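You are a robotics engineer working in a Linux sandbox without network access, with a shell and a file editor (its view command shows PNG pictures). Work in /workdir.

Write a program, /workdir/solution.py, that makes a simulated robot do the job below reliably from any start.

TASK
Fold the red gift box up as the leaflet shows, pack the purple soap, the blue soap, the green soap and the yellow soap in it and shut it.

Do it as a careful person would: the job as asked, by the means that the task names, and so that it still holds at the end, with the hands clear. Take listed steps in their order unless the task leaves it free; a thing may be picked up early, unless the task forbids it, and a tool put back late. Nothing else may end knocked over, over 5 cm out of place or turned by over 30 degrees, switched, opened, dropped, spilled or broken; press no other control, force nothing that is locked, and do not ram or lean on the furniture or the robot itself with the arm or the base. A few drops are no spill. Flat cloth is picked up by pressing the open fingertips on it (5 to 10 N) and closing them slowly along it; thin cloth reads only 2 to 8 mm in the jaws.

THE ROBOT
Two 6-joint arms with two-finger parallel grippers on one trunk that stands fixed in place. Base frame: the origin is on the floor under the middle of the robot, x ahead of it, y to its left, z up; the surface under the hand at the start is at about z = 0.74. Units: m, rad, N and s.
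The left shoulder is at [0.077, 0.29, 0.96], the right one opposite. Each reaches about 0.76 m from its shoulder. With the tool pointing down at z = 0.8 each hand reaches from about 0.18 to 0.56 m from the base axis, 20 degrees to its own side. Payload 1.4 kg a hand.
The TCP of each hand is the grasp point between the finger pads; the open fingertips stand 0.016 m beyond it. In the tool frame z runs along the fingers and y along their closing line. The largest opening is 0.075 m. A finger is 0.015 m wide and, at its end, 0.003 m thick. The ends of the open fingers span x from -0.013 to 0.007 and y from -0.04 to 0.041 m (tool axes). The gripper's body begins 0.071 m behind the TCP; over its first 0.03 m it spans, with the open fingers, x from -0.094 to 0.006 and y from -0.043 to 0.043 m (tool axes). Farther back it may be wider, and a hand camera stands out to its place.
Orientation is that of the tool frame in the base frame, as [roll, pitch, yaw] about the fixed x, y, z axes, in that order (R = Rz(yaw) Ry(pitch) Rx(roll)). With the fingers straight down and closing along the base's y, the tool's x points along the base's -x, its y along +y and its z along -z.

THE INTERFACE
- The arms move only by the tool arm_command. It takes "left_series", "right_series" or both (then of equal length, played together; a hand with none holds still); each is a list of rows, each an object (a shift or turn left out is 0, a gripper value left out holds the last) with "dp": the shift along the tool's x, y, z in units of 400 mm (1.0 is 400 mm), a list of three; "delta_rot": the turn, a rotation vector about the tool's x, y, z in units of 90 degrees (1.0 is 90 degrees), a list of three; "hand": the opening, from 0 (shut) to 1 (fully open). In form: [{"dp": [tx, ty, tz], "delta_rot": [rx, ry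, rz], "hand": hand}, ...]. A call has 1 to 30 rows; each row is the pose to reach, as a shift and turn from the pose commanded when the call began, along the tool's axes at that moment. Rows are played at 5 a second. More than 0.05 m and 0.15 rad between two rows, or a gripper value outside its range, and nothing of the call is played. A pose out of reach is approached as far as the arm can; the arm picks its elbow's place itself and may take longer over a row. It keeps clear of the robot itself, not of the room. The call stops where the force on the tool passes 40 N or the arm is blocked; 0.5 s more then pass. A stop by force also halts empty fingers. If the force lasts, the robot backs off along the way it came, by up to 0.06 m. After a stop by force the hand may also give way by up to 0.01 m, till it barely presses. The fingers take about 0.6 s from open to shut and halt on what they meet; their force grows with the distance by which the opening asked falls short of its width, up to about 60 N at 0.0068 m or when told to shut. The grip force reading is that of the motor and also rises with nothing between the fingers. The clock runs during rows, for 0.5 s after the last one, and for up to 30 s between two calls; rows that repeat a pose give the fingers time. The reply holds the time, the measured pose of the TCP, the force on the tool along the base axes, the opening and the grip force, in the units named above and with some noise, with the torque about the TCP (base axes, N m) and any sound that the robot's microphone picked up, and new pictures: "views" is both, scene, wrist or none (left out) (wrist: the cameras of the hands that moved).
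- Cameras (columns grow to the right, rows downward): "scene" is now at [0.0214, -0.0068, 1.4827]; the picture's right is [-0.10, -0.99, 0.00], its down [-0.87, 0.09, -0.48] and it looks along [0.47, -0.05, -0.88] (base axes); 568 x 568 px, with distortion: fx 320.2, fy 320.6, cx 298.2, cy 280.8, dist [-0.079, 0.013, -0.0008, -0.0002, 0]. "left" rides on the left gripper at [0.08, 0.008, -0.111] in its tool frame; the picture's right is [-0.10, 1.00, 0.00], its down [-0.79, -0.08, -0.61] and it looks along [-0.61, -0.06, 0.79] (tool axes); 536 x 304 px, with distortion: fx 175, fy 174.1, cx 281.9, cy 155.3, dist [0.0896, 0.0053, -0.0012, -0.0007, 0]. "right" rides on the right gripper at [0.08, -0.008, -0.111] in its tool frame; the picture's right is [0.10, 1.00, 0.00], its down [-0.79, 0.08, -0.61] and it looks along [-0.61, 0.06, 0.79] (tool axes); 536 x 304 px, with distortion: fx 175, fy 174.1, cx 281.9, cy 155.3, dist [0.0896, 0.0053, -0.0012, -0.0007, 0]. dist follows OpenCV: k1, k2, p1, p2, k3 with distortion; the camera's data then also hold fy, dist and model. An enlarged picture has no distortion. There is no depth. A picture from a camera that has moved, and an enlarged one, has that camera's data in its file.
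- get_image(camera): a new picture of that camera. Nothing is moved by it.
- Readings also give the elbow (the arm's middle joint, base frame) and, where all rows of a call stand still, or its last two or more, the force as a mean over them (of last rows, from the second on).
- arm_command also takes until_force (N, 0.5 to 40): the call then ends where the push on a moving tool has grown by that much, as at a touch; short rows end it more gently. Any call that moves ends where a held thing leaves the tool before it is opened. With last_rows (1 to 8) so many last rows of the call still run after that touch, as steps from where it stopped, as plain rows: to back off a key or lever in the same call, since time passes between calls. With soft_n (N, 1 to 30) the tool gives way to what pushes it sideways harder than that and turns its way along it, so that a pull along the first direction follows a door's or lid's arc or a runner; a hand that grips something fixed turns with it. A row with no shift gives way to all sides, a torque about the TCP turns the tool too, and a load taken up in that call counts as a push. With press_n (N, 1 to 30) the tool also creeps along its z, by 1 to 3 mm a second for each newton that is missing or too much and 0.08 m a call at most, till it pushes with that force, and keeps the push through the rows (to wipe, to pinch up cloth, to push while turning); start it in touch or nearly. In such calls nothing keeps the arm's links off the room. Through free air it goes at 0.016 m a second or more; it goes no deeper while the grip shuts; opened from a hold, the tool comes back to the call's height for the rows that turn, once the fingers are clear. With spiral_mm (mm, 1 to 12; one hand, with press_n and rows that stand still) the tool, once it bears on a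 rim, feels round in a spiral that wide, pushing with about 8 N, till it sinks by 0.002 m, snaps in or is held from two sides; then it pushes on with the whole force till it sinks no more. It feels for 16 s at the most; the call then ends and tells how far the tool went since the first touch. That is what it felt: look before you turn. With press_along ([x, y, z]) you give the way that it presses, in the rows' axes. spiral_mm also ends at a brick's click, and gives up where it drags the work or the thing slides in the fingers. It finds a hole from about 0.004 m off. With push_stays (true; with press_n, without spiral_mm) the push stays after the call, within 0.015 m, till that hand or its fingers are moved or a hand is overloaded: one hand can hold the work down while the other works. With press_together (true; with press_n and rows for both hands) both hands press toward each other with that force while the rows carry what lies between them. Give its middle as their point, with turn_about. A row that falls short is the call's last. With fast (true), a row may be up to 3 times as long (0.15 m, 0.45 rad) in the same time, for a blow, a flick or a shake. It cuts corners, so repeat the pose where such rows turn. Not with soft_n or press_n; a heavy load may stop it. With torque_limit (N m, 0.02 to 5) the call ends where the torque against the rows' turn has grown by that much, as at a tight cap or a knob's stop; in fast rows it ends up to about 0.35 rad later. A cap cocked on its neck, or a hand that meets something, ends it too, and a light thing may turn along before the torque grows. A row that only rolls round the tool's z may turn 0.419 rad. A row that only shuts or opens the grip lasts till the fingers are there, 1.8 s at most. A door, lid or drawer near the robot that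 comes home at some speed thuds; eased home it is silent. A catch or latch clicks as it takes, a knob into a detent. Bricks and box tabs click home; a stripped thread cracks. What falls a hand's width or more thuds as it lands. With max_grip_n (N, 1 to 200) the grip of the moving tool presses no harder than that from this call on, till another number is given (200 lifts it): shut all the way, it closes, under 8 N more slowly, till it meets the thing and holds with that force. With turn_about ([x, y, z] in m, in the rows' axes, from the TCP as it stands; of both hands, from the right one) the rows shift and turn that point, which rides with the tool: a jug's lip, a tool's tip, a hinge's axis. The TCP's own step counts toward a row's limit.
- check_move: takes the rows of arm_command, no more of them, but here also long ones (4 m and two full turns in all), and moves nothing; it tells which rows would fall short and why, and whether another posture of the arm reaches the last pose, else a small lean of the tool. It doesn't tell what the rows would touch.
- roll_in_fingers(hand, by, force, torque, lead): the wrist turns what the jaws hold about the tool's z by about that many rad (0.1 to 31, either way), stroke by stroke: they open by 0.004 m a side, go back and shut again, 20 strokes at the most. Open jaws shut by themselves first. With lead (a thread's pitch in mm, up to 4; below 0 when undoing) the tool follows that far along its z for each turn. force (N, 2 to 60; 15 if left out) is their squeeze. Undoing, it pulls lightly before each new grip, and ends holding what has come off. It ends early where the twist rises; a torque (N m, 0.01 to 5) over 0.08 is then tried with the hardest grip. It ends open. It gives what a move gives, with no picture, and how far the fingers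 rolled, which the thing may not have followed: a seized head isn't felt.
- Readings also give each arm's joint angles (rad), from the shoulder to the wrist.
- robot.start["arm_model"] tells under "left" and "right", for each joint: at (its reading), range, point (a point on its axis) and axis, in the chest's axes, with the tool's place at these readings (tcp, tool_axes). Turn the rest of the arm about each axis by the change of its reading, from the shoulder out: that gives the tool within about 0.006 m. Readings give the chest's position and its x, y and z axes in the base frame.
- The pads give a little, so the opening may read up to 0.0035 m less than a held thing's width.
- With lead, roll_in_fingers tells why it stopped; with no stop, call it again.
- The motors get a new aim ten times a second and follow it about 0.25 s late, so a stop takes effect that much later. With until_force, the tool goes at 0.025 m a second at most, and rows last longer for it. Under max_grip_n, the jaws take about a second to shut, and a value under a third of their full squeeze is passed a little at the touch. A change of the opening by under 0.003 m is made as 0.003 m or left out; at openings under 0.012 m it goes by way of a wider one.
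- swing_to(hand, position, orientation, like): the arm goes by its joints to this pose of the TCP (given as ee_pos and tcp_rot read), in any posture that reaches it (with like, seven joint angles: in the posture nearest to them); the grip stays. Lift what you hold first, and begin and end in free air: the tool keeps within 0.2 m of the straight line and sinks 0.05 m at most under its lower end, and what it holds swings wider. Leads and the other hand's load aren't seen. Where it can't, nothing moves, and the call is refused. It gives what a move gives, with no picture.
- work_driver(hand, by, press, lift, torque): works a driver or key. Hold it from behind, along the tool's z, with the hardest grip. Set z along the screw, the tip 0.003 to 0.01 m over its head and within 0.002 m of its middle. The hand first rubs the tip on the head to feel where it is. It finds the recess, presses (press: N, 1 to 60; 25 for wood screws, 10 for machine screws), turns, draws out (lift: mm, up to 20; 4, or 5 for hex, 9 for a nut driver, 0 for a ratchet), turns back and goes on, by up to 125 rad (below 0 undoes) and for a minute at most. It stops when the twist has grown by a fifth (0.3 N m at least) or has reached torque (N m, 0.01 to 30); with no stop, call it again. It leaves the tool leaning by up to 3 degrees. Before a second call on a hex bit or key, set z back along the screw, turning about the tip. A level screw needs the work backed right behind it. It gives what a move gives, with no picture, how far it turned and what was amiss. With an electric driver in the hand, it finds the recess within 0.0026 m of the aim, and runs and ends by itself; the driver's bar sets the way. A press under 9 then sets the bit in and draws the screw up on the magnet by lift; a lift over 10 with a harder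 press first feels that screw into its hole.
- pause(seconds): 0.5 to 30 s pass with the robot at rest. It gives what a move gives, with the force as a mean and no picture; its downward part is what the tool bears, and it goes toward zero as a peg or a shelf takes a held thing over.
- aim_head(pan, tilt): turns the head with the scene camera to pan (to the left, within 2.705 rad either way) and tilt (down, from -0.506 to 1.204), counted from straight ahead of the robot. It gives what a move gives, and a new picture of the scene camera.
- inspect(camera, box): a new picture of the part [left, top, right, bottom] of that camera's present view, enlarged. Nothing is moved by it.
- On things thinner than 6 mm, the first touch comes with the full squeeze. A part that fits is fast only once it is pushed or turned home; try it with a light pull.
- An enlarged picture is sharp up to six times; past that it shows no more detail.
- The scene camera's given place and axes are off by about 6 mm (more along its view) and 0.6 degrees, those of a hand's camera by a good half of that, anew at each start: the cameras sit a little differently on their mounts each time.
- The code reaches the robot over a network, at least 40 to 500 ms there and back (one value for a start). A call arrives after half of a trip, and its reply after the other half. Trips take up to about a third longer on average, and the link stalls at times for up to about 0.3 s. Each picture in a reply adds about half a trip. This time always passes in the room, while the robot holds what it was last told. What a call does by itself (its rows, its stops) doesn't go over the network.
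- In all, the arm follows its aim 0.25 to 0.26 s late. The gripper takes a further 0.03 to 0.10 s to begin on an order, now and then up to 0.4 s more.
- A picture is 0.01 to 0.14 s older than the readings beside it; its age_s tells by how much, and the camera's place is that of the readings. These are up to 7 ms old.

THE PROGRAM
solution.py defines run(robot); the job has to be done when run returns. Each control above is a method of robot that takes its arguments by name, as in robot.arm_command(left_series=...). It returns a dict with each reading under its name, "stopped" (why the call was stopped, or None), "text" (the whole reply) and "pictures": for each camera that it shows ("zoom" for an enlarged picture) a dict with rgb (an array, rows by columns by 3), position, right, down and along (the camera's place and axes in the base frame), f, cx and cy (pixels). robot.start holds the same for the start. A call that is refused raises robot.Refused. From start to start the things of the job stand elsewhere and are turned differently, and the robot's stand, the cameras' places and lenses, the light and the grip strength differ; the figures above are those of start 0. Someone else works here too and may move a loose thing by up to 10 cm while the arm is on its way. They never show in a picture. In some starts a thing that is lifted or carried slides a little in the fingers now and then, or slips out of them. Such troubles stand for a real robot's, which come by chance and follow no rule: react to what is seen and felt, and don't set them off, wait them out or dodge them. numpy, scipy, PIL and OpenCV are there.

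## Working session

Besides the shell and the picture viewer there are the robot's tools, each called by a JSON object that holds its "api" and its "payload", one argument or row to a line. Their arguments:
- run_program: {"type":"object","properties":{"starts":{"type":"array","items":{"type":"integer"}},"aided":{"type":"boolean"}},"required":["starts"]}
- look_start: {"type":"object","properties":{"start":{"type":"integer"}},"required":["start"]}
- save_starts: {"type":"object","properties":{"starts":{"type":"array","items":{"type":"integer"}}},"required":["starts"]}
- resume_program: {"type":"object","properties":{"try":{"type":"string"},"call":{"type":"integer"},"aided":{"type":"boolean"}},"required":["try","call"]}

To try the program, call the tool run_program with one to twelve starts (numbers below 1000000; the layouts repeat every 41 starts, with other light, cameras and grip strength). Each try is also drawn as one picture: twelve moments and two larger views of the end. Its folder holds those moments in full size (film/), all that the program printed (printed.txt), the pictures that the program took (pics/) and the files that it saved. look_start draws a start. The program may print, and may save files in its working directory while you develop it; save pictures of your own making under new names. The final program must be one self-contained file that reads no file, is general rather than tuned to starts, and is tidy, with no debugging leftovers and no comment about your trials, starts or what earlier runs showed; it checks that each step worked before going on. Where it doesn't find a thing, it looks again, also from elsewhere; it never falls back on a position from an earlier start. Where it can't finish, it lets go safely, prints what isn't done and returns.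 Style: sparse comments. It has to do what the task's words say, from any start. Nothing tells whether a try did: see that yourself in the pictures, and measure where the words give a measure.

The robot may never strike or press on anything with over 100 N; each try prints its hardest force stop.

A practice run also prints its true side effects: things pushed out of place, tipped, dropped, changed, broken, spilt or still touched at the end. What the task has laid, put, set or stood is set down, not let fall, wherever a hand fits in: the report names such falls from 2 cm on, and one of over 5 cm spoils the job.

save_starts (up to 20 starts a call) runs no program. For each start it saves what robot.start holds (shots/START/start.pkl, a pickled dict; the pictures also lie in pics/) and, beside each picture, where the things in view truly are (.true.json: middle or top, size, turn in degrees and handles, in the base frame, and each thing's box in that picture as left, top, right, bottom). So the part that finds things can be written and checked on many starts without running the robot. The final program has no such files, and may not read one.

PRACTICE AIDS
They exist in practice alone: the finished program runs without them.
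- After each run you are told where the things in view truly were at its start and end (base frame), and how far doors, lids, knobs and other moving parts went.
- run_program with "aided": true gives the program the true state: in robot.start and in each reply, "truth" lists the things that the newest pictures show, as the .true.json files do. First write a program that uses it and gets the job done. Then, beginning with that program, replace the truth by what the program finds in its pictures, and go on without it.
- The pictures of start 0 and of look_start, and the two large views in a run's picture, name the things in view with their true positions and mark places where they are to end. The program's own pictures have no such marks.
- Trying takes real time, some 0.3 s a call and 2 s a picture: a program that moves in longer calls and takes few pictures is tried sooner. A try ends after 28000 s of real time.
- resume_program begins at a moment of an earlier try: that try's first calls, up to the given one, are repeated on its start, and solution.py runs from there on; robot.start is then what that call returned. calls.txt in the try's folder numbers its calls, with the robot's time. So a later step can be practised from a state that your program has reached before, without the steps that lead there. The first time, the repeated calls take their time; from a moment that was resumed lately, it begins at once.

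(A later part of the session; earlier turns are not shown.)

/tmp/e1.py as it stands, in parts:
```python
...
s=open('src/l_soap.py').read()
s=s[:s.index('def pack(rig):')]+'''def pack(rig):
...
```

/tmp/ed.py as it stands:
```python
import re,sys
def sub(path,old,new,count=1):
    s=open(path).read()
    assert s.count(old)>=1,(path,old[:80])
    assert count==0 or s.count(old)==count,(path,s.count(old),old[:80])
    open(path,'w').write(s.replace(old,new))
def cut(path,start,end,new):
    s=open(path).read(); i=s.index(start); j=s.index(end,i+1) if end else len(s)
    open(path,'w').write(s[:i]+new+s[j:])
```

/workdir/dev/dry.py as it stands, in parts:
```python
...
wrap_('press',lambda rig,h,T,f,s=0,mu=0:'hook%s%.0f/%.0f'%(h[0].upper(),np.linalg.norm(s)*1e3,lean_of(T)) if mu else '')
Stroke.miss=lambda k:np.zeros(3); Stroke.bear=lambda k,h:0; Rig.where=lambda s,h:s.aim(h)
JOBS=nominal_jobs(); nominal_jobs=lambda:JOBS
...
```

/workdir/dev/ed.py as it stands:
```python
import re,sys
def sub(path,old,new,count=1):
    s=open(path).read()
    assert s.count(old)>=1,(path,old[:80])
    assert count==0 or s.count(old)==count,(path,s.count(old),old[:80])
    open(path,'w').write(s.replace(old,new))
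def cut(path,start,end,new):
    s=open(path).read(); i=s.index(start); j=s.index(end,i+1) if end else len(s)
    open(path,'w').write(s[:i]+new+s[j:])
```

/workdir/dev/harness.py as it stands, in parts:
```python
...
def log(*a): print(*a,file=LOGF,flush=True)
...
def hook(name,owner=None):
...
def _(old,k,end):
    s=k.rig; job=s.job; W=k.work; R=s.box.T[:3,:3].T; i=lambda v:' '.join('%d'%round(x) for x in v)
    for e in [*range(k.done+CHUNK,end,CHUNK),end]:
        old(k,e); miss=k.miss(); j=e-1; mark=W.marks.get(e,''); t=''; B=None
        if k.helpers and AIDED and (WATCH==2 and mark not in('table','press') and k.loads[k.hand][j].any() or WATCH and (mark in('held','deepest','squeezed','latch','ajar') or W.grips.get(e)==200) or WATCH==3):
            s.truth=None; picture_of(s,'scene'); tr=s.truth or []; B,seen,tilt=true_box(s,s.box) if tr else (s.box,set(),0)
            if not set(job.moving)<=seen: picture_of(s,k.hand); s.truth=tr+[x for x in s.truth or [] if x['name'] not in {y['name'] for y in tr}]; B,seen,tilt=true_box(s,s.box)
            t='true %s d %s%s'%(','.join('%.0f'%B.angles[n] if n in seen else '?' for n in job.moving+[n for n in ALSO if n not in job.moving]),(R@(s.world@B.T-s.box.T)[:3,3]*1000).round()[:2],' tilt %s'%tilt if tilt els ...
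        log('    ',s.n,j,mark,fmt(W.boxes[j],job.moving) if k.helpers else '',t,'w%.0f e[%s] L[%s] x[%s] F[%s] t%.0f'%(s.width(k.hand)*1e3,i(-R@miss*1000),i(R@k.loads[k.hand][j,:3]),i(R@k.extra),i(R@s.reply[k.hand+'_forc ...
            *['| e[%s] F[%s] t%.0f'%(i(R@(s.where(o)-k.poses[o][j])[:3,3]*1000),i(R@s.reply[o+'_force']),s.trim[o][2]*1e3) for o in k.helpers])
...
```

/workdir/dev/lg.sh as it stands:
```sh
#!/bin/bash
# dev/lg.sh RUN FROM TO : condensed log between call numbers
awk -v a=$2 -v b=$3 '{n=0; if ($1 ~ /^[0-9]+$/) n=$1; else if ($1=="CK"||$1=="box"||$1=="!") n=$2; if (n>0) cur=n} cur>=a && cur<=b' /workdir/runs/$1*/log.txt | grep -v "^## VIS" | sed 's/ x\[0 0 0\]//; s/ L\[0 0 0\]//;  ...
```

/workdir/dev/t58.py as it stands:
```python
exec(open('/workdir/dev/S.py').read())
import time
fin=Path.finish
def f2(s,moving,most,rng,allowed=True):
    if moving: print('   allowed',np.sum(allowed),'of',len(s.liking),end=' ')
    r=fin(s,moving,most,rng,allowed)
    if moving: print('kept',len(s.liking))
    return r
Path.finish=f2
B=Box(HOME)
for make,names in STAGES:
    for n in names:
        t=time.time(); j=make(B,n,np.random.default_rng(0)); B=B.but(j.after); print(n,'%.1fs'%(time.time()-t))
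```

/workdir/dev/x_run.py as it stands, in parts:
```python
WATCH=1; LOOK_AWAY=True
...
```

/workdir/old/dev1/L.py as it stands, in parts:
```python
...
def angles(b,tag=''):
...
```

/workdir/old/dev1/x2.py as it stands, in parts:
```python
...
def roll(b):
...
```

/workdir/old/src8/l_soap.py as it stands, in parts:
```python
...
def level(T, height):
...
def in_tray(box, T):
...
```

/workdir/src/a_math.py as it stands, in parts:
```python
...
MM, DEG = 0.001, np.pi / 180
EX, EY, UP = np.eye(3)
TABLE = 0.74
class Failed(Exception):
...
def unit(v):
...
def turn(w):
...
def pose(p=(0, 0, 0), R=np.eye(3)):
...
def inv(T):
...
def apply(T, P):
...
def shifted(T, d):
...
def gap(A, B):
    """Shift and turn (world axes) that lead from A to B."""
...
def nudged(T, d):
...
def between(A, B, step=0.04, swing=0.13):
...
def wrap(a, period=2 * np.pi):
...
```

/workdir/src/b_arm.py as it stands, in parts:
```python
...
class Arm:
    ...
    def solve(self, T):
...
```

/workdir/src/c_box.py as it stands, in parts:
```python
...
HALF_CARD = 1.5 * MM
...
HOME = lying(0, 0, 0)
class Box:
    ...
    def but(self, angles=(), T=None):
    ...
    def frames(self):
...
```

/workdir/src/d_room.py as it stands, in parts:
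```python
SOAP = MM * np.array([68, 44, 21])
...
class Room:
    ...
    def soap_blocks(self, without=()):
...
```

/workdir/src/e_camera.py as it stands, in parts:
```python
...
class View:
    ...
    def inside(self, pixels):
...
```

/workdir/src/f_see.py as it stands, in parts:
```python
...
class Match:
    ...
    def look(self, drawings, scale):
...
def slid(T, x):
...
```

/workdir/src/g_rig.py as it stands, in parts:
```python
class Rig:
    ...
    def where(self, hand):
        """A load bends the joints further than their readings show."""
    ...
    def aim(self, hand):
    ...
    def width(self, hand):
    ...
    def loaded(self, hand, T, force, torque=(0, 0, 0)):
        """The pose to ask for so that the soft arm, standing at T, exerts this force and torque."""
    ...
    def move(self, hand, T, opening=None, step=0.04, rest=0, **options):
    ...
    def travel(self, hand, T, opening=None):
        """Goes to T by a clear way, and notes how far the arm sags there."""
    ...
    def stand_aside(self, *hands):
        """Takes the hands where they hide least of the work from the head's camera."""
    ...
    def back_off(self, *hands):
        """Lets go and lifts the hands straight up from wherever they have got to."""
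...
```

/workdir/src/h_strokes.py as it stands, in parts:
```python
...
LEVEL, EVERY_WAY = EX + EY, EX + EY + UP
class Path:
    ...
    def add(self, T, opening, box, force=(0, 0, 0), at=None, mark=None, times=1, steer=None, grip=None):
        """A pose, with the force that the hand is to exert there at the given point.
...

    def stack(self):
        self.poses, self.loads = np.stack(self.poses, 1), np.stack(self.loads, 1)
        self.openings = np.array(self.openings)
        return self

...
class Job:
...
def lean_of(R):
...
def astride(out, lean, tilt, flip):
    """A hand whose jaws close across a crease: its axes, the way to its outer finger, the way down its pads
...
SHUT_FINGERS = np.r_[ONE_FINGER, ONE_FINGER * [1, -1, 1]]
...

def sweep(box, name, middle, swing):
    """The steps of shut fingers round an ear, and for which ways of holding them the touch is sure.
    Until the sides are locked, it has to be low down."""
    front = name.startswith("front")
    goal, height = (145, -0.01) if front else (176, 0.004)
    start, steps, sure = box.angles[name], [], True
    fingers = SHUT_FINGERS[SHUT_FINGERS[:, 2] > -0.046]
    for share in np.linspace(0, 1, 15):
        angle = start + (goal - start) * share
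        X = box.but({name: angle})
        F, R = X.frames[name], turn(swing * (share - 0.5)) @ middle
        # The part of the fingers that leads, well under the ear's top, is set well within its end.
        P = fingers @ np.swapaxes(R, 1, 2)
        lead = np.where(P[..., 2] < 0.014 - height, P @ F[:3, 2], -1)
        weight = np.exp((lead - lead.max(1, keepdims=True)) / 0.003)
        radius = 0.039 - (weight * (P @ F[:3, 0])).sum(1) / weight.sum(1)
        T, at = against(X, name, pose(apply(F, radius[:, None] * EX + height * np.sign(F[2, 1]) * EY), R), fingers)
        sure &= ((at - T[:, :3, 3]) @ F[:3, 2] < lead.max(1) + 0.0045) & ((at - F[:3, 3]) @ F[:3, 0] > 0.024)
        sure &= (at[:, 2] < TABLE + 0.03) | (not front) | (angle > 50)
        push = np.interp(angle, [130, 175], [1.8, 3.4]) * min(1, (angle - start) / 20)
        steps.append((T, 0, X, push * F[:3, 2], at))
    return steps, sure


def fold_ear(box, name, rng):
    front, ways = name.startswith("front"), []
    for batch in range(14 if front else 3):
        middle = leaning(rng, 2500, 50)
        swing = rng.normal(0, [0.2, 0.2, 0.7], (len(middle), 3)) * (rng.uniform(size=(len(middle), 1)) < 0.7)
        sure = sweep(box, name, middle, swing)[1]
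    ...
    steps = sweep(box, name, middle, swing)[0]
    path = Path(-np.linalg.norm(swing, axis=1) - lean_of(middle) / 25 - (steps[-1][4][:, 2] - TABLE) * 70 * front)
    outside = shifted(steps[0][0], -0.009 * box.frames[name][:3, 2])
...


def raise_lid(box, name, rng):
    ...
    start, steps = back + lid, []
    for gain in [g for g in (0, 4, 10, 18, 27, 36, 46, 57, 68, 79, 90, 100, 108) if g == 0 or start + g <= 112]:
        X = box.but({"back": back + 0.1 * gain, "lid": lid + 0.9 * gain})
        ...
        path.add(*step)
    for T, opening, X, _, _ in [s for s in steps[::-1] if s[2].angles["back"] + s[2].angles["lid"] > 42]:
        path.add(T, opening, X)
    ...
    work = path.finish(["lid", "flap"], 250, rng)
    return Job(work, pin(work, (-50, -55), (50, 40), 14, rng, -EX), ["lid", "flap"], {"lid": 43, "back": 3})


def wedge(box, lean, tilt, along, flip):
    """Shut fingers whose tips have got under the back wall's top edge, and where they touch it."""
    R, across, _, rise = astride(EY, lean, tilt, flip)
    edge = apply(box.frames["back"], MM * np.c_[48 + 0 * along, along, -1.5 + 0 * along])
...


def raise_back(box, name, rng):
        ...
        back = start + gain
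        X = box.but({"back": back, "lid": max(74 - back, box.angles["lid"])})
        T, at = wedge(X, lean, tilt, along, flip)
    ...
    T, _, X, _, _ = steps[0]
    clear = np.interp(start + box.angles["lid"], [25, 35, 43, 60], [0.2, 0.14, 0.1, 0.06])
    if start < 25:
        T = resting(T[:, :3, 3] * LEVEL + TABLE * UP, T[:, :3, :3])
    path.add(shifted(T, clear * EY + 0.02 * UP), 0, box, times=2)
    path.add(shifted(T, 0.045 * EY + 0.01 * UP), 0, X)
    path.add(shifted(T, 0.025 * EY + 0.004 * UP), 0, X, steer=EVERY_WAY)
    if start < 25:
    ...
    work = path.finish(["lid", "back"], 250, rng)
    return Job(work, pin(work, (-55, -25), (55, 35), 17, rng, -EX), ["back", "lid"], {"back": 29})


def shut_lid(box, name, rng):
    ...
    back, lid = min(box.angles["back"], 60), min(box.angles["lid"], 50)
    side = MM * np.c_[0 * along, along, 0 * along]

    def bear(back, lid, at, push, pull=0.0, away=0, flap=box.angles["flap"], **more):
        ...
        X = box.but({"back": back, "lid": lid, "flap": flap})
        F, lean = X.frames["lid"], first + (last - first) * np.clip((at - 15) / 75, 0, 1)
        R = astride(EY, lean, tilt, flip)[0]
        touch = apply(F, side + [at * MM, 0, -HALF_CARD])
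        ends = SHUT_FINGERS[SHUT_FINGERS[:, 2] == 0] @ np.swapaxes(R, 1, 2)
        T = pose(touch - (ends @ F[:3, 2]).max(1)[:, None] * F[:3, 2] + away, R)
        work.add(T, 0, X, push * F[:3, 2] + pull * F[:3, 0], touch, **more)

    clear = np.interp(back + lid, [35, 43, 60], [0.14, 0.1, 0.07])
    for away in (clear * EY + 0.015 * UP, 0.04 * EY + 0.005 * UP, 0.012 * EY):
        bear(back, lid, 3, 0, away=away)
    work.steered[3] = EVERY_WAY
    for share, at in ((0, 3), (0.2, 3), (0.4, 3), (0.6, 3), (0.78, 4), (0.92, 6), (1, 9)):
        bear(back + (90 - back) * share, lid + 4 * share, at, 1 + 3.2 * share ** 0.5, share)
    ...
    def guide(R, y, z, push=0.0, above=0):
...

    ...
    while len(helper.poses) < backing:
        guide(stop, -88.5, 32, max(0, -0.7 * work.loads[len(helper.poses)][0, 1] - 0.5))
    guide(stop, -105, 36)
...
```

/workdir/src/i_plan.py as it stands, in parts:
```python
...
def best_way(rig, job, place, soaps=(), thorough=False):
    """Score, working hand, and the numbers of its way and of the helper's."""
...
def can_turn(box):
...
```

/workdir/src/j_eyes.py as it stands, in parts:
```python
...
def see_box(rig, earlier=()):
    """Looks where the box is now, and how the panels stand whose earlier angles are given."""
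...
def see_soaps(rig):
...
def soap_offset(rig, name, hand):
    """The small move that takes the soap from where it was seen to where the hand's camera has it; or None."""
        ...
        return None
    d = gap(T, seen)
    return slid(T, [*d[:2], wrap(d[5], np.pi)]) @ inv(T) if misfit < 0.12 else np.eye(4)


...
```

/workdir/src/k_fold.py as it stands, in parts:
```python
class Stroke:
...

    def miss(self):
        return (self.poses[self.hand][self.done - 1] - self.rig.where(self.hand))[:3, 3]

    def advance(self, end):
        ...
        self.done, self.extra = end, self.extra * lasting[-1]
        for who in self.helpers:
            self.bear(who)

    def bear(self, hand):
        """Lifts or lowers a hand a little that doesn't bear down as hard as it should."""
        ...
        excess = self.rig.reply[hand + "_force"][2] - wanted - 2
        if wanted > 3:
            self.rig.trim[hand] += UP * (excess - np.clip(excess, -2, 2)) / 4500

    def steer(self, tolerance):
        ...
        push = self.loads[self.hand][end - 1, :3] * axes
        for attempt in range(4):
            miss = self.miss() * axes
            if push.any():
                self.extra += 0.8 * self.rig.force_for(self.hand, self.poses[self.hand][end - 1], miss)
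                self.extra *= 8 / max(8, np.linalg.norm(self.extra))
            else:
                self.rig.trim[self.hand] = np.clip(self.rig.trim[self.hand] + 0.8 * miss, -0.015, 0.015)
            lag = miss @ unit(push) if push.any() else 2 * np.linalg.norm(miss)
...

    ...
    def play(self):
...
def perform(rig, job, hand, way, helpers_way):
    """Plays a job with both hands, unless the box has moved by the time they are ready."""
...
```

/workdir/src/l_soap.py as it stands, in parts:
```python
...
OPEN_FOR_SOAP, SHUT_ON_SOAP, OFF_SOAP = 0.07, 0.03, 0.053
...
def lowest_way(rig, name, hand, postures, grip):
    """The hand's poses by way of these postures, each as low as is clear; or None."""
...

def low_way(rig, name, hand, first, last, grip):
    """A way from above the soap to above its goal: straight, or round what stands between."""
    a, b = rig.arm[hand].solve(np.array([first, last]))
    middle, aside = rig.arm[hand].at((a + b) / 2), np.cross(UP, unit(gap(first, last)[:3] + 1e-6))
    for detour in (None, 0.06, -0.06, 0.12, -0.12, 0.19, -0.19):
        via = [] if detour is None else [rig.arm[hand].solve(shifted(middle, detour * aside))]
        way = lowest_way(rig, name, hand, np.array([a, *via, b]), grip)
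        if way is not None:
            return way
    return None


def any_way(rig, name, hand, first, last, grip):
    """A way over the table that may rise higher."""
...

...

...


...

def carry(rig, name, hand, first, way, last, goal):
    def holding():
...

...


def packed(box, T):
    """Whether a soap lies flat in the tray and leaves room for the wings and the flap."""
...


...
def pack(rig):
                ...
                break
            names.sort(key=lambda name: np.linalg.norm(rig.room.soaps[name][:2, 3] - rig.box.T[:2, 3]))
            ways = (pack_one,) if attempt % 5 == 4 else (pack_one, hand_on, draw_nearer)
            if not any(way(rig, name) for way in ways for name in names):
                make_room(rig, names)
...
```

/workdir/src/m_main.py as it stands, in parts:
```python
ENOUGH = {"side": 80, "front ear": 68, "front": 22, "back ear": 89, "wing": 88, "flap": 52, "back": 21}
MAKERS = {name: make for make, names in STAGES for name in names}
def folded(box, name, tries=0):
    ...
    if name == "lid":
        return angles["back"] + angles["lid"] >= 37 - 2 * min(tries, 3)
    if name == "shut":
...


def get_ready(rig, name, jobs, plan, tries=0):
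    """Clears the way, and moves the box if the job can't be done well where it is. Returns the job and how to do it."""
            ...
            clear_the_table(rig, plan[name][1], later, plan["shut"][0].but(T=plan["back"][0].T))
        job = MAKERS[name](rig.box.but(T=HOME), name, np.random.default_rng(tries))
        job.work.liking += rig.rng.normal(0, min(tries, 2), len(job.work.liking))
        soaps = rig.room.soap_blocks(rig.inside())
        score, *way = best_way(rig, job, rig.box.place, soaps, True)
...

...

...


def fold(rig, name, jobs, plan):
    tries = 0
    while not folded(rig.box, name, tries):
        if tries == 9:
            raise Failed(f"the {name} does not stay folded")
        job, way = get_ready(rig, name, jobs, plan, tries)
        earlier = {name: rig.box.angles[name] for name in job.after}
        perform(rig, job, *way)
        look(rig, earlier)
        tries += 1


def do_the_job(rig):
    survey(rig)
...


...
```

```bash
cd /workdir && head -c 600 runs/088_start57/calls.txt; echo; grep -n "CK.*carry\|pk\|PK\|offset\|^cal" runs/088_start57/log.txt | cut -d: -f2- | cut -c1-150 | head -40 | tr '\n' ';' | sed 's/ t=[0-9]* clock=[0-9]*//g; s/  */ /g'; echo; grep -A12 "CK 7[0-9] carry" runs/088_start44/log.txt | cut -c1-170 | head -22
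```

```text
1 1.6 s arm_command
2 4.2 s arm_command
3 6.0 s arm_command
4 9.7 s arm_command
5 10.2 s get_image
6 11.4 s inspect
7 13.9 s arm_command
8 15.7 s arm_command
9 16.1 s inspect
10 17.0 s get_image
11 18.5 s inspect
12 19.5 s get_image
13 24.4 s arm_command
14 24.8 s get_image
15 27.0 s arm_command
16 27.4 s get_image
17 30.5 s arm_command
18 31.0 s get_image
19 33.7 s arm_command
20 34.1 s get_image
21 36.5 s arm_command
22 36.9 s get_image
23 39.9 s arm_command
24 40.3 s get_image
25 43.0 s arm_command
26 43.4 s get_image
27 45.8 s arm_command
28 46.2 s get_image
29 50.7 s arm_command
30 51.2 s
cal left 6 [ 1.5 1.1 -1.1 0.9 3.6 -0.3] [ 2.5 -2.2 -2.6] [-5.7 -4.4 2.8] res 2.1 1.6 3.2 1.7 4.6 1.0 mf 0.8 2.5 11.9 0.7 1.1 1.0 2.8 1.2 0.5 3.6;cal right 10 [-0.5 -0.3 0.4 -2.4 1.3 1.3] [ 5.4 4. -3.5] [-20.2 2.4 2.2] res 2.0 1.8 0.9 1.9 1.2 1.6 2.4 2.9 1.1 4.1 mf 1.5 0.5 0.4 1.5 1.8 0;CK 58 carry; offset [6. 3.] -0;## pkL(274);CK 64 carry; offset [10. -2.] -3;## pkR(5);CK 74 carry; offset [0. 0.] 0;## pkR(10);CK 84 carry; offset [-8. 1.] 1;## pkL(5);CK 92 carry; offset [-1. 1.] 0;## pkL(3);CK 100 carry; offset [1. 3.] -1;## pkL(8);CK 347 carry; offset [1. 3.] 2;## pkL(21);CK 499 carry; offset [0. 3.] -1;## pkL(7);CK 541 carry; offset [11. -3.] 6;## PKL(208);CK 548 carry; offset [ 9. -0.] 3;## PKL(214);CK 555 carry; offset [10. -1.] 9;## PKL(222);CK 562 carry; offset [0. 0.] 0;## PKL(4);CK 572 carry; offset [-5. 0.] -0;
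CK 74 carry t=442 clock=168
  carry blue left 121,552,10 -> 42,695,26 leans 28 28 tip 0
     offset [0. 0.] 0
  ! 78 stopped in row 5 (left hand): the held thing left the tool; the commanded pose is now the measured one
## pkL(162)
     off [ -6. 162.   0.] -16
CK 82 carry t=459 clock=184
  carry blue left 117,551,10 -> 42,695,26 leans 28 28 tip 0
     offset [0. 0.] 0
  ! 86 stopped in row 10 (left hand): the held thing left the tool; the commanded pose is now the measured one
  soap blue 107,619,-7 moved 69 err [  7.   5. -14.] -27 [26]
## pkL(100)
     off [-26.  96.   0.] -32
```

```bash
cd /workdir && export OMP_NUM_THREADS=1 OPENBLAS_NUM_THREADS=1 && cat dev/obs.py | head -30; sed -n '/^def find_soap/,/^def find_table/p' src/f_see.py | head -60; grep -B3 -A3 soapgone runs/088_start44/log.txt | grep "carry\|soap " | cut -c1-120 | head
```

```text
exec(open('/workdir/dev/lay.py').read().split("if __name__")[0])
NAMES={'right side':'side+','left side':'side-','right front ear':'front ear+','left front ear':'front ear-','right back ear':'back ear+','left back ear':'back ear-','front wall':'front','wall top':'rim','inner wall':'inner','back wall':'back','lid':'lid','right lid wing':'wing+','left lid wing':'wing-','lid flap':'flap'}
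short=lambda n:n.replace('front ear','fe').replace('back ear','be')
def obs(run):
    O=pickle.load(open(glob.glob(f'/workdir/runs/{run}/obs.pkl')[0],'rb'))
    for o in O:
        o['pic']['rgb']=cv2.imdecode(np.frombuffer(o['pic']['png'],np.uint8),1)[:,:,::-1].copy()
        T={t['name'][13:] or 'box':t for t in o['truth'] or [] if t['name'].startswith('red')}; o['A']={NAMES[k]:v['now'] for k,v in T.items() if k in NAMES}
        o['T']=lying(*T['box']['centre'][:2],T['box']['yaw']*DEG) if 'box' in T else None
    return O
def sheet(ims,cols,w,path='/workdir/pics/m.png'):
    ims=[cv2.resize(np.uint8(im),(w,int(im.shape[0]*w/im.shape[1])),interpolation=cv2.INTER_AREA) for im in ims]; h=max(i.shape[0] for i in ims); ims=[np.pad(i,((0,h-i.shape[0]),(0,0),(0,0))) for i in ims]
    ims+=[0*ims[0]]*(-len(ims)%cols); cv2.imwrite(path,np.vstack([np.hstack(ims[i:i+cols]) for i in range(0,len(ims),cols)])[:,:,::-1])
def find_soap(view, name, box, room, about=None):
    """Where the view shows this soap lying flat, and how badly that fits."""
    shown = cv2.morphologyEx(np.uint8(view.coloured(name)) * view.free, cv2.MORPH_OPEN, np.ones((2, 2)))
    pixels = np.argwhere(shown)[:, ::-1]
    P = view.on_plane(pixels, TABLE + 0.8 * SOAP[2]) if len(pixels) else np.zeros((0, 3))
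    likely = room.depth(P) > 0.012 if about is None else np.linalg.norm(P - about, axis=1) < 0.06
    area = likely * (np.linalg.norm(P - view.T[:3, 3], axis=1) / view.f[0]) ** 2
    if area.sum() < 0.15 * SOAP[0] * SOAP[1]:
        return None, np.inf
    middle = max(P[likely][spaced(likely.sum(), 40)], key=lambda p: area[np.linalg.norm(P - p, axis=1) < 0.04].sum())
    # Specks on the card's cut edges may look yellow.
    part = cv2.connectedComponents(shown)[1][shown > 0]
    near = (np.linalg.norm(P - middle, axis=1) < 0.075) & (np.bincount(part, area)[part] > 40 * MM ** 2)
    if not near.any():
        return None, np.inf
    shown[:] = 0
    fill_hull(shown, pixels[near], 1)
    middle = pose((P[near].min(0) + P[near].max(0)) / 2)
    match = Match([view.toward(middle[:3, 3], box)], [shown])

    def draw(T):
        return [view.shape(block_points(T, SOAP / 2 - 0.7 * MM))]

    options = [slid(level(middle, TABLE + 2 * HALF_CARD * in_tray(box, middle)), [0, 0, k * np.pi / 12]) for k in range(12)]
    size = np.sqrt(shown.sum() / 250)
    scales = [2 ** max(0, round(np.log2(size * k))) for k in (1.5, 0.75, 0.4)]
    fits = [slid(T, match.fit(lambda x: draw(slid(T, x)), np.array([0.03, 0.03, 0.5]), np.array([0.003, 0.003, 0.1]) / size, scales))
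            for T in np.array(options)[np.argsort(match.costs(map(draw, options), scales[0]))[:3]]]
    costs = match.costs(map(draw, fits), scales[-1])
    return fits[np.argmin(costs)], costs.min() / shown.sum()
CK 612 carry t=1508 clock=1131
  carry blue left 107,620,-2 -> 69,426,11 leans 28 19 tip 9
  soap blue 108,620,-2 moved 1 err [  8.   5. -14.] -22 [26]
CK 619 carry t=1518 clock=1142
  carry blue left 108,620,-2 -> 69,426,11 leans 28 19 tip 9
  soap blue 107,620,-9 moved 0 err [  7.   5. -14.] -28 [26]
CK 626 carry t=1527 clock=1150
  carry blue left 107,620,-9 -> 69,426,11 leans 28 19 tip 9
  soap blue 107,620,-2 moved 0 err [  7.   5. -14.] -22 [26]
CK 633 carry t=1536 clock=1159
```

```bash
cd /workdir && export OMP_NUM_THREADS=1 OPENBLAS_NUM_THREADS=1 && cat > /tmp/e2.py <<'EOF'
import sys; sys.path.insert(0,'/workdir/dev')
from ed import *
H='src/h_strokes.py'
cut(H,'def sweep(box, name, middle, swing):','def fold_ear(','''def sweep(box, name, middle, swing):
    """The steps of shut fingers round an ear, and for which ways of holding them only their tips will touch it.
    Until the sides are locked, the touch has to be low down."""
    front = name.startswith("front")
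    goal, height = (145, -0.01) if front else (176, 0.004)
    start, steps, sure = box.angles[name], [], True
    for share in np.linspace(0, 1, 15):
        angle = start + (goal - start) * share
        X = box.but({name: angle})
        F, R = X.frames[name], turn(swing * (share - 0.5)) @ middle
        axes = F[:3, :3] * [1, np.sign(F[2, 1]), 1]
        along, up, ahead = np.moveaxis(SHUT_FINGERS @ np.swapaxes(R, 1, 2) @ axes, -1, 0)
        tips = (SHUT_FINGERS[:, 2] > -0.022) & (up < 0.012)
        lead = np.where(tips, ahead, -1).max(1, keepdims=True)
        weight = tips * np.exp((ahead - lead) / 0.003)
        radius = 0.039 - (weight * along).sum(1, keepdims=True) / weight.sum(1, keepdims=True)
        overhang = (-0.05 if front and angle < 50 else 0.5) * np.maximum(up - 0.012, 0)
        sure &= ~(~tips & (along + radius < 0.066) & (up + height < 0.029) & (ahead > lead + overhang)).any(1)
        T = pose(F[:3, 3] + np.c_[radius, height + 0 * lead, -HALF_CARD - lead] @ axes.T, R)
        push = np.interp(angle, [130, 175], [1.8, 3.4]) * min(1, (angle - start) / 20)
        steps.append((T, 0, X, push * F[:3, 2], F[:3, 3] + axes @ [0.039, height, -HALF_CARD]))
    return steps, sure


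''')
sub(H,''' - lean_of(middle) / 25 - (steps[-1][4][:, 2] - TABLE) * 70 * front)''',''' - lean_of(middle) / 25)''')
sub(H,'''(0, 4, 10, 18, 27, 36, 46, 57, 68, 79, 90, 100, 108) if g == 0 or start + g <= 112]''','''(0, 4, 10, 18, 27, 36, 46, 57, 68, 79, 90) if g == 0 or start + g <= 94]''')
sub(H,'''s[2].angles["lid"] > 42]''','''s[2].angles["lid"] > 33]''')
sub(H,'''{"lid": 43, "back": 3})''','''{"lid": 31, "back": 2})''')
sub(H,'''def wedge(box,''','''def behind_lid(box, at, lean, tilt, along, flip):
    """Shut fingers whose tips touch the lid's outer face so far up it, and where they touch."""
    F, R = box.frames["lid"], astride(EY, lean, tilt, flip)[0]
    touch = apply(F, MM * np.c_[at + 0 * along, along, -1.5 + 0 * along])
    ends = SHUT_FINGERS[SHUT_FINGERS[:, 2] == 0] @ np.swapaxes(R, 1, 2)
    return pose(touch - (ends @ F[:3, 2]).max(1)[:, None] * F[:3, 2], R), touch


def get_under_lid(path, box, peak, *hand):
    """The fingertips lift the lid to a peak angle, so that its edge doesn't catch on the hand behind them."""
    back, start = box.angles["back"], box.angles["back"] + box.angles["lid"]
    T = behind_lid(box, 148, *hand)[0]
    path.add(shifted(T, 0.04 * EY), 0, box, times=3)
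    for angle in np.linspace(start, max(peak, start), 7):
        X = box.but({"lid": angle - back})
        at = np.interp(angle, [55, 75, 104], [148, 122, 80])
        T, touch = behind_lid(X, at, *hand)
        path.add(T, 0, X, min(1, (angle - start) / 40) * 170 / at * X.frames["lid"][:3, 2], touch)
    return X


def wedge(box,''')
sub(H,'''    clear = np.interp(start + box.angles["lid"], [25, 35, 43, 60], [0.2, 0.14, 0.1, 0.06])
''','')
sub(H,'''    path.add(shifted(T, clear * EY + 0.02 * UP), 0, box, times=2)
    path.add(shifted(T, 0.045 * EY + 0.01 * UP), 0, X)
''','''    get_under_lid(path, box, 104, lean, tilt, along, flip)
    path.steered[len(path.poses)] = LEVEL
    path.add(shifted(T, 0.012 * EY + 0.05 * UP), 0, X)
    path.add(shifted(T, 0.025 * EY + 0.02 * UP), 0, X)
''')
sub(H,'''max(74 - back, box.angles["lid"])})''','''max(74 - back, box.angles["lid"], 42)})''')
sub(H,'''{"back": 29})''','''{"back": 25, "lid": 42})''')
sub(H,'''    return X


def wedge''','''

def wedge''')
sub(H,'''    side = MM * np.c_[0 * along, along, 0 * along]
''','')
sub(H,'''        F, lean = X.frames["lid"], first + (last - first) * np.clip((at - 15) / 75, 0, 1)
        R = astride(EY, lean, tilt, flip)[0]
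        touch = apply(F, side + [at * MM, 0, -HALF_CARD])
        ends = SHUT_FINGERS[SHUT_FINGERS[:, 2] == 0] @ np.swapaxes(R, 1, 2)
        T = pose(touch - (ends @ F[:3, 2]).max(1)[:, None] * F[:3, 2] + away, R)
        work.add(T, 0, X, push * F[:3, 2] + pull * F[:3, 0], touch, **more)

    clear = np.interp(back + lid, [35, 43, 60], [0.14, 0.1, 0.07])
    for away in (clear * EY + 0.015 * UP, 0.04 * EY + 0.005 * UP, 0.012 * EY):
        bear(back, lid, 3, 0, away=away)
    work.steered[3] = EVERY_WAY
''','''        T, touch = behind_lid(X, at, first + (last - first) * np.clip((at - 15) / 75, 0, 1), tilt, along, flip)
        work.add(shifted(T, away * np.ones(3)), 0, X, X.frames["lid"][:3, :3] @ [pull, 0, push], touch, **more)

    if back + lid < 55:
        get_under_lid(work, box, 70, first, tilt, along, flip)
    else:
        bear(back, lid, 3, 0, away=0.08 * EY + 0.012 * UP)
    bear(back, lid, 3, 0, away=0.04 * EY + 0.008 * UP)
    bear(back, lid, 3, 0, away=0.012 * EY, steer=EVERY_WAY)
''')
sub(H,'''        guide(stop, -88.5, 32, max(0, -0.7 * work.loads[len(helper.poses)][0, 1] - 0.5))''','''        guide(stop, -88.5, 32, max(0, -0.7 * work.loads[len(helper.poses)][0, 1] - 0.5))''')
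K='src/k_fold.py'
sub(K,'''            miss = self.miss() * axes
            if push.any():''','''            miss = self.miss() * axes
            if not push.any() and np.linalg.norm(miss) > 0.018:
                raise Stopped
            if push.any():''')
sub(K,'''        if wanted > 3:
            self.rig.trim[hand] += UP * (excess - np.clip(excess, -2, 2)) / 4500''','''        if wanted > 3:
            self.rig.trim[hand] += UP * (excess - np.clip(excess, -2, 2)) / 4500''')
sub(K,'''    def miss(self):
        return (self.poses[self.hand][self.done - 1] - self.rig.where(self.hand))[:3, 3]''','''    def miss(self, hand=None):
        return (self.poses[hand or self.hand][self.done - 1] - self.rig.where(hand or self.hand))[:3, 3]''')
sub(K,'''        for who in self.helpers:
            self.bear(who)''','''        for who in self.helpers:
            if np.linalg.norm(self.miss(who)[:2]) > 0.014:
                raise Stopped
            self.bear(who)''')
sub(K,'''    for attempt in range(4):
        (tow_box if can_turn(rig.box) else drag_blank)(rig, goal)
        see_box(rig)
        d = gap(rig.box.place, goal)
        if np.linalg.norm(d[:2]) < 0.012 and (abs(d[5]) < 4 * DEG or not can_turn(rig.box)):
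            return
''','''    lag = np.zeros(6)
    for attempt in range(4):
        (tow_box if can_turn(rig.box) else drag_blank)(rig, nudged(goal, lag))
        expected = rig.box.place
        see_box(rig)
        d = gap(rig.box.place, goal)
        if np.linalg.norm(d[:2]) < 0.012 and (abs(d[5]) < 4 * DEG or not can_turn(rig.box)):
            return
        lag = np.clip(gap(rig.box.place, expected) * [1, 1, 0, 0, 0, 0.2], -0.02, 0.02) * [1, 1, 0, 0, 0, 5]
''')
M='src/m_main.py'
sub(M,'"back": 21}','"back": 19}')
sub(M,'>= 37 - 2 * min(tries, 3)','>= 23 - 2 * min(tries, 3)')
sub(M,'def get_ready(rig, name, jobs, plan, tries=0):','def get_ready(rig, name, jobs, plan, tried=()):')
sub(M,'''np.random.default_rng(tries))
        job.work.liking += rig.rng.normal(0, min(tries, 2), len(job.work.liking))
''','''np.random.default_rng(len(tried)))
        for R in tried:
            job.work.liking -= 2 * np.exp(-((job.work.attitudes() - R) ** 2).sum((1, 2)) / 0.3)
''')
cut(M,'def fold(rig, name, jobs, plan):','def do_the_job(','''def fold(rig, name, jobs, plan):
    tried = []
    while not folded(rig.box, name, len(tried)):
        if len(tried) == 9:
            raise Failed(f"the {name} does not stay folded")
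        job, (hand, way, helpers_way) = get_ready(rig, name, jobs, plan, tried)
        earlier = {name: rig.box.angles[name] for name in job.after}
        perform(rig, job, hand, way, helpers_way)
        look(rig, earlier)
        tried.append(job.work.attitudes()[way])


''')
sub(H,'''    def stack(self):''','''    def attitudes(self):
        return self.poses[:, len(self.boxes) // 2, :3, :3]

    def stack(self):''')
EOF
python /tmp/e2.py; python dev/t58.py 2>&1 | tail -16; cat runs/088_start*/log.txt | grep -o "| e\[[-0-9 ]*\]" | awk '{gsub(/[^-0-9 ]/,""); d=int(sqrt($1*$1+$2*$2)); h[d]++} END{for(k=0;k<25;k++) printf "%d:%d ",k,h[k]}'
```

```text
back ear+ 0.4s
   allowed 1 of 16 kept 16
back ear- 0.4s
   allowed 1 of 162 kept 135
wing+ 0.1s
   allowed 1 of 162 kept 135
wing- 0.1s
   allowed 1 of 162 kept 108
flap 0.1s
   allowed 1 of 108 kept 96
lid 0.1s
   allowed 1 of 180 kept 80
back 0.1s
   allowed 1 of 324 kept 250
   allowed 1 of 517 kept 350
shut 0.1s
0:39 1:300 2:343 3:265 4:126 5:100 6:33 7:18 8:10 9:1 10:2 11:2 12:1 13:2 14:2 15:0 16:1 17:0 18:0 19:0 20:0 21:0 22:0 23:0 24:0 
```

```bash
cd /workdir && export OMP_NUM_THREADS=1 OPENBLAS_NUM_THREADS=1 && python - <<'EOF'
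import sys; sys.path.insert(0,'/workdir/dev')
from ed import *
H='src/h_strokes.py'
sub(H,'''overhang = (-0.05 if front and angle < 50 else 0.5) * np.maximum(up - 0.012, 0)''','''overhang = (-0.05 if front and angle < 50 else 0.55) * np.maximum(up - 0.007, 0)''')
sub('src/k_fold.py','[:2]) > 0.014:\n                raise','[:2]) > 0.012:\n                raise')
EOF
python dev/t58.py 2>&1 | grep -B1 "ear"
```

```text
   allowed 1 of 139 kept 96
front ear+ 1.9s
   allowed 1 of 147 kept 96
front ear- 2.0s
--
   allowed 1 of 429 kept 250
back ear+ 0.5s
   allowed 1 of 451 kept 250
back ear- 0.5s
```

```bash
cd /workdir && export OMP_NUM_THREADS=1 OPENBLAS_NUM_THREADS=1 && cat > /tmp/e3.py <<'EOF'
import sys; sys.path.insert(0,'/workdir/dev')
from ed import *
L='src/l_soap.py'
cut(L,'def carry(rig, name','def packed(','''def take(rig, name, hand, first):
    """Looks at the soap from close by, feels with open fingers what it lies on, and grips it. Gives the hand's pose."""
    rig.travel(hand, shifted(first, 0.05 * UP), OPEN_FOR_SOAP)
    offset = soap_offset(rig, name, hand)
    if offset is None:
        return None
    first = offset @ first
    floor = shifted(first, -0.005 * UP)
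    if not rig.play({hand: between(rig.aim(hand), floor, 0.013) + [rig.loaded(hand, floor, -2 * UP)] * 2}):
        return None
    first = shifted(first, np.clip((rig.where(hand) - floor)[2, 3], -0.008, 0.025) * UP)
    return first if rig.play({hand: [first] + [(first, SHUT_ON_SOAP)] * 4}) else None


def carry(rig, name, hand, first, way, last, goal):
    def holding():
        return SOAP[1] - 0.007 < rig.width(hand) < SOAP[1] + 0.008

    taken = take(rig, name, hand, first)
    done = taken is not None and holding()
    if done:
        across = between(taken, shifted(way[0], max(0, (taken - first)[2, 3]) * UP), 0.015) + list(way[1:])
        lower = between(way[-1], shifted(last, 0.001 * UP), 0.012) + [last]
        done = all(rig.play({hand: rows}) and holding() for rows in (across, lower))
    if done:
        rig.play({hand: [(last, OFF_SOAP)] * 4 + between(last, shifted(last, 0.07 * UP), 0.02)})
        rig.room.soaps[name] = level(goal, TABLE + 2 * HALF_CARD * in_tray(rig.box, goal))
    else:
        if holding():
            rig.move(hand, shifted(rig.where(hand), -0.08 * UP), step=0.008, until_force=12)
        rig.back_off(hand)
    rig.stand_aside(hand)
    see_soaps(rig)


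''')
cut(L,'def low_way(','def any_way(','''def low_way(rig, name, hand, first, last, grip):
    """The lowest way from above the soap to above its goal: straight, or round what stands between."""
    a, b = rig.arm[hand].solve(np.array([first, last]))
    middle, aside = rig.arm[hand].at((a + b) / 2), np.cross(UP, unit(gap(first, last)[:3] + 1e-6))
    vias = [[]] + [[rig.arm[hand].solve(shifted(middle, d * aside))] for d in (0.06, -0.06, 0.12, -0.12, 0.19, -0.19)]
    ways = [lowest_way(rig, name, hand, np.array([a, *via, b]), grip) for via in vias]
    return min((way for way in ways if way is not None), key=lambda way: (way[:, 2, 3] - first[2, 3]).sum(), default=None)


''')
sub(L,'''            names.sort(key=lambda name: np.linalg.norm(rig.room.soaps[name][:2, 3] - rig.box.T[:2, 3]))
''','''            names.sort(key=lambda name: np.linalg.norm(rig.room.soaps[name][:2, 3] - rig.box.T[:2, 3]))
            names = list(np.roll(names, -(attempt // 2)))
''')
sub('src/j_eyes.py','''    d = gap(T, seen)
    return slid(T, [*d[:2], wrap(d[5], np.pi)]) @ inv(T) if misfit < 0.12 else np.eye(4)''','''    # The picture doesn't tell how far off the hand is along the line of sight.
    d, sight = gap(T, seen), unit(T[:3, 3] - view.T[:3, 3])
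    shift = d[:3] - (d[:3] @ sight) * sight
    return shifted(slid(T, [0, 0, wrap(d[5], np.pi)]), shift) @ inv(T) if misfit < 0.12 else np.eye(4)''')
EOF
python /tmp/e3.py; grep -n "def slid" -A4 src/*.py; (python dev/dry.py 1 32 7 12 > /tmp/dry_a.txt 2>&1 &); python dev/dry.py 0 25 29 16; sleep 20; cat /tmp/dry_a.txt
```

```text
src/f_see.py:102:def slid(T, x):
src/f_see.py-103-    return nudged(T, np.r_[x[:2], 0, 0, 0, x[2]])
src/f_see.py-104-
src/f_see.py-105-
src/f_see.py-106-def fit_box(match, box, loose, scales):Traceback (most recent call last):
  File "/workdir/dev/dry.py", line 49, in <module>
    try: do_the_job(rig); OUT.append('OK')
         ~~~~~~~~~~^^^^^
  File "/workdir/src/m_main.py", line 62, in do_the_job
    fold(rig, name, jobs, plan)
    ~~~~^^^^^^^^^^^^^^^^^^^^^^^
  File "/workdir/src/m_main.py", line 49, in fold
    perform(rig, job, hand, way, helpers_way)
    ~~~~~~~^^^^^^^^^^^^^^^^^^^^^^^^^^^^^^^^^^
  File "/workdir/dev/dry.py", line 35, in g
    OUT.append(f(*a,**k)); CARRY=name=='carry'; return old(*a,**k)
                                                       ~~~^^^^^^^^
  File "/workdir/src/k_fold.py", line 98, in perform
    stroke.play()
    ~~~~~~~~~~~^^
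  File "/workdir/src/k_fold.py", line 77, in play
    self.advance(min(stop for stop in (*work.marks, *work.steered, *work.grips, last) if stop > self.done))
    ~~~~~~~~~~~~^^^^^^^^^^^^^^^^^^^^^^^^^^^^^^^^^^^^^^^^^^^^^^^^^^^^^^^^^^^^^^^^^^^^^^^^^^^^^^^^^^^^^^^^^^^
  File "/workdir/src/k_fold.py", line 34, in advance
    if np.linalg.norm(self.miss(who)[:2]) > 0.012:
                      ~~~~~~~~~^^^^^
TypeError: <lambda>() takes 1 positional argument but 2 were given
```

```bash
cd /workdir && export OMP_NUM_THREADS=1 OPENBLAS_NUM_THREADS=1 && sed -i 's/Stroke.miss=lambda k:np.zeros(3)/Stroke.miss=lambda k,h=None:np.zeros(3)/' dev/dry.py && (nohup python dev/dry.py 1 32 7 12 0 25 29 16 34 3 40 20 15 33 > /tmp/dry_a.txt 2>&1 &) ; cat > dev/x_one.py <<'EOF'
LOOK_AWAY=True
def one(s,n,seed=0):
    job=MAKERS[n](s.box.but(T=HOME),n,np.random.default_rng(seed)); sc,*way=best_way(s,job,s.box.place,s.room.soap_blocks(s.inside()),True); log('score',sc)
    if not way[0]:
        jobs={n:job}; job,way=get_ready(s,n,jobs,{n:(s.box,np.ones((1,3))*9),'shut':(s.box,np.ones((1,3))*9),'back':(s.box,np.ones((1,3))*9)})
    earlier={n:s.box.angles[n] for n in job.after}; perform(s,job,*way); see_box(s,earlier)
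EOF
cat > dev/x_roll.py <<'EOF'
CHUNK=1; WATCH=2
def MAIN(s): see_box(s); one(s,'inner')
EOF
sed -i "s/'w%.0f e\[%s\] L/'w%.0f g%.0f e[%s] L/; s/%(s.width(k.hand)\*1e3,i(-R@miss/%(s.width(k.hand)*1e3,s.reply[k.hand+'_grip_force'],i(-R@miss/" dev/harness.py; python mk.py dev/x_one.py dev/x_roll.py 088_start70:242
```

```text
2681 lines
```

{"api": "resume_program", "payload": {
  "try": "088_start70",
  "call": 242,
  "aided": true
}}

```text
start 70: the program ran to its end; ended at 476 s after 29 calls; force stops 1, the hardest at 46 N; side effects: none; picture: runs/089_start70/film.png
truly, at the start (base frame, m): red gift box middle [0.429, -0.264, 0.741], turned 179.0 degrees; soap middle [0.436, 0.046, 0.75], turned -48.0 degrees; red gift box inside top [0.429, -0.266, 0.743], turned 179.0 degrees; soap middle [0.383, 0.226, 0.75], turned -151.0 degrees; soap middle [0.554, 0.22, 0.75], turned -149.0 degrees; soap middle [0.695, 0.051, 0.75], turned -168.0 degrees; red gift box right front ear middle [0.316, -0.149, 0.741], turned to -0.0 degrees (shut 90.0, open 0.0); red gift box wall top middle [0.432, -0.126, 0.741], turned to -0.0 degrees (shut 90.0, open 0.0); red gift box inner wall middle [0.433, -0.099, 0.741], turned to 0.0 degrees (shut 90.0, open 0.0); red gift box front wall middle [0.432, -0.154, 0.741], turned to -0.0 degrees (shut 90.0, open 0.0); red gift box right side middle [0.314, -0.262, 0.741], turned to 0.0 degrees (shut 90.0, open 0.0); red gift box left front ear middle [0.547, -0.155, 0.741], turned to -0.0 degrees (shut 90.0, open 0.0); red gift box right back ear middle [0.311, -0.372, 0.741], turned to 0.0 degrees (shut 90.0, open 0.0); red gift box left side middle [0.545, -0.267, 0.741], turned to 0.0 degrees (shut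 90.0, open 0.0); red gift box back wall middle [0.426, -0.375, 0.741], turned to -0.0 degrees (shut 90.0, open 0.0); red gift box left back ear middle [0.542, -0.377, 0.741], turned to 0.0 degrees (shut 90.0, open 0.0)
truly, at the end (base frame, m): red gift box middle [0.397, -0.137, 0.741], turned 158.0 degrees; soap middle [0.342, 0.292, 0.75], turned 25.0 degrees; red gift box inside top [0.396, -0.139, 0.743], turned 158.0 degrees; soap middle [0.383, 0.226, 0.75], turned -151.0 degrees; soap middle [0.554, 0.22, 0.75], turned -149.0 degrees; soap middle [0.381, 0.13, 0.75], turned 176.0 degrees; red gift box lid flap middle [0.277, -0.431, 0.742], turned to 0.0 degrees (shut 90.0, open 0.0); red gift box lid middle [0.315, -0.337, 0.742], turned to -0.0 degrees (shut 90.0, open 0.0); red gift box right lid wing middle [0.216, -0.3, 0.742], turned to 0.0 degrees (shut 90.0, open 0.0); red gift box left lid wing middle [0.412, -0.38, 0.742], turned to 0.0 degrees (shut 90.0, open 0.0); red gift box back wall middle [0.355, -0.24, 0.742], turned to 0.0 degrees (shut 90.0, open 0.0); red gift box right back ear middle [0.255, -0.193, 0.763], turned to -34.6 degrees (shut 90.0, open 0.0); red gift box left back ear middle [0.448, -0.277, 0.764], turned to -10.0 degrees (shut 90.0, open 0.0); red gift box right front ear middle [0.368, -0.03, 0.77], turned to 80.1 degrees (shut 90.0, open 0.0)
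truly, parts that move: red gift box right front ear turns from 90 (shut) to 0 (open) degrees: -0 at the start, -70.9 to 146.5 on the way, 80.1 at the end; red gift box wall top turns from 90 (shut) to 0 (open) degrees: -0 at the start, -0 to 30.8 on the way, 13.3 at the end; red gift box inner wall turns from 90 (shut) to 0 (open) degrees: 0 at the start, -0.2 to 58.9 on the way, 29 at the end; red gift box front wall turns from 90 (shut) to 0 (open) degrees: -0 at the start, -0.1 to 95.5 on the way, 51.9 at the end; red gift box right side turns from 90 (shut) to 0 (open) degrees: 0 at the start, 0 to 159.4 on the way, 80.6 at the end; red gift box left front ear turns from 90 (shut) to 0 (open) degrees: -0 at the start, -28.5 to 143.2 on the way, 80.1 at the end; red gift box right back ear turns from 90 (shut) to 0 (open) degrees: 0 at the start, -70.8 to 0.4 on the way, -34.6 at the end; red gift box left side turns from 90 (shut) to 0 (open) degrees: 0 at the start, 0 to 147 on the way, 80.5 at the end
rollL !265:stop=49,30,16 DONE | n=270 clock=470 t=412
```

```bash
cd /workdir && dev/lg.sh 089 0 999 150 | grep -v "^CK\|^##"; grep -B1 "job front left" runs/088_start70/log.txt | head -0; grep "^  box 2[23][0-9]\|^  box 24[0-2]" runs/088_start70/log.txt | cut -c1-220; cat /tmp/dry_a.txt
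```

```text
box 243 98,-131,-23 moved [0. 0.] 0.0 err [-0. -0.] -0.2 [0.01] front 39 rim 18 inner 3 side+ 75 fe+ 76/74 be+ -33/-35 side- 74 fe- 73 be- -12/-10
score 10.649579999302375
job front left z [-0.5 0. -0.87] x [ 0.9 0. -0.5] p [ 46. -78.] | pin [-34. 41.] [ 0.17 -0.22 -0.96] from 39,18,3
247 1 39,18,3 w60 g0 e[-5 -2 0] F[0 -1 3] t-2 | e[1 0 2] F[1 0 1]
248 2 39,18,3 w60 g0 e[-5 -2 0] F[0 -1 1] t-2 | e[1 0 3] F[-2 -1 -1]
249 3 39,18,3 w60 g0 e[-5 -8 0] F[0 1 1] t-2 | e[1 1 2] F[4 2 9]
250 4 39,18,3 w60 g0 e[-5 -8 0] F[0 0 1] t-2 | e[0 1 2] F[1 2 11]
251 4 39,18,3 w60 g0 e[2 1 -3] F[-2 -1 -1] t-2 | e[0 1 2] F[2 1 10]
252 5 39,18,3 w60 g0 e[0 3 0] F[2 0 0] | e[0 2 2] F[-2 0 16]
254 6 64,18,3 true 69,7,14 w60 g0 e[2 10 -1] L[0 1 0] F[-1 0 -2] | e[0 1 2] F[0 -1 18]
256 7 89,20,14 true 92,12,19 w60 g0 e[3 4 -2] L[0 2 -1] F[3 -5 -1] | e[0 2 2] F[-3 -2 22]
258 8 90,30,32 true 95,26,29 w60 g0 e[2 5 -1] L[0 1 -3] F[1 -4 5] | e[0 3 2] F[0 -1 21]
260 9 90,38,48 true 96,31,40 w60 g0 e[1 4 6] L[0 0 -4] F[4 -5 16] | e[1 1 2] F[-1 -1 23] t2
262 10 90,44,64 true 95,27,52 w54 g0 e[0 4 14] L[0 -1 -4] F[7 -4 27] | e[0 1 2] F[0 0 23] t2
264 11 90,49,80 true 95,28,57 w48 g0 e[1 7 18] L[0 -3 -3] F[13 -4 35] | e[0 1 2] F[1 0 21] t2
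! 265 stopped in row 1 (left hand): the force on the tool passed its limit at 46 N 
box 270 97,-132,-22 moved [-0. 1.] 0.2 err [-0. -1.] -0.0 [0.01] be+ -33/-35 side- 80 fe- 80 be- -11/-10
  box 241 98,-131,-23 moved [-1.  2.] -1.2 err [ 0. -0.] -0.2 [0.01]  front 38 rim 19 inner 3 side+ 75 fe+ 76/74 be+ -33/-35 side- 75 fe- 73 be- -12/-10
1 p1L p2L p3L drag[170,45] s T s f T f T f f b T b w w f l b PK2L PK1L PK0L PK3L shut OK | 295 55s
32 p0L p1L hookR80/40 FAILED there is no way to fold the side+ | 24 34s
7 hookL80/40 p0L p1L p3L drag[170,135] s s f T f T f T f b T b w w T f l b PK2L PK3L PK1L PK0L shut OK | 308 61s
12 p2L p0L p3L p1L drag[145,90] s s T f f T f T f b b T w w f l b PK1L PK0L PK3L PK2L shut OK | 321 64s
0 p2R p1L p3L p0L drag[120,45] s s f T f T f f b b T w w f l b PK3L PK1L PK2R PK0L shut OK | 300 35s
25 hookL80/41 p2L p0L p1L drag[145,90] s T s f T f T f f b T b w w f l b PK3L PK2L PK1L PK0L T shut OK | 308 56s
29 p0L p3L drag[170,135] s T s f p1L p2L T f T f p1L f b b T w w f l b PK3L PK1L PK2L PK0L shut OK | 315 63s
16 p0L p1L p3L p2R p2L drag[145,135] s s f T f f f b T b w w f l b PK0L PK3L PK1L PK2L shut OK | 305 35s
34 p1L p0L p2R hookL80/64 p2L hookL80/40 p3R s T s f T f f f b T b p3L w T w f l b PK1L PK2L PK0L PK3L shut OK | 328 65s
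3 p0L p2R hookL80/60 drag[170,45] s s f T f f f b T b w w f l b PK0L PK2L PK1L PK3L shut OK | 293 29s
```

```bash
cd /workdir && export OMP_NUM_THREADS=1 OPENBLAS_NUM_THREADS=1 && cat > dev/x_roll.py <<'EOF'
CHUNK=1; WATCH=3; ALSO=['side+','side-','front ear+','front ear-']
def MAIN(s): see_box(s); one(s,'inner')
@hook('latch',Stroke)
def _(old,k): raise Stopped
EOF
python mk.py dev/x_one.py dev/x_roll.py 088_start41:251; tail -4 /tmp/dry_a.txt
```

```text
2683 lines
34 p1L p0L p2R hookL80/64 p2L hookL80/40 p3R s T s f T f f f b T b p3L w T w f l b PK1L PK2L PK0L PK3L shut OK | 328 65s
3 p0L p2R hookL80/60 drag[170,45] s s f T f f f b T b w w f l b PK0L PK2L PK1L PK3L shut OK | 293 29s
40 p0L p2L hookL80/41 p3L drag[145,135] s s f T f T f f b p1L T hookL20/40 b p1L w w f l b PK3L PK2L PK0L PK1L shut OK | 325 43s
20 p1L p2L p3R p0R p0L s s f T f f f b T b w w f l b PK1L PK3L PK0L PK2L shut OK | 296 34s
```

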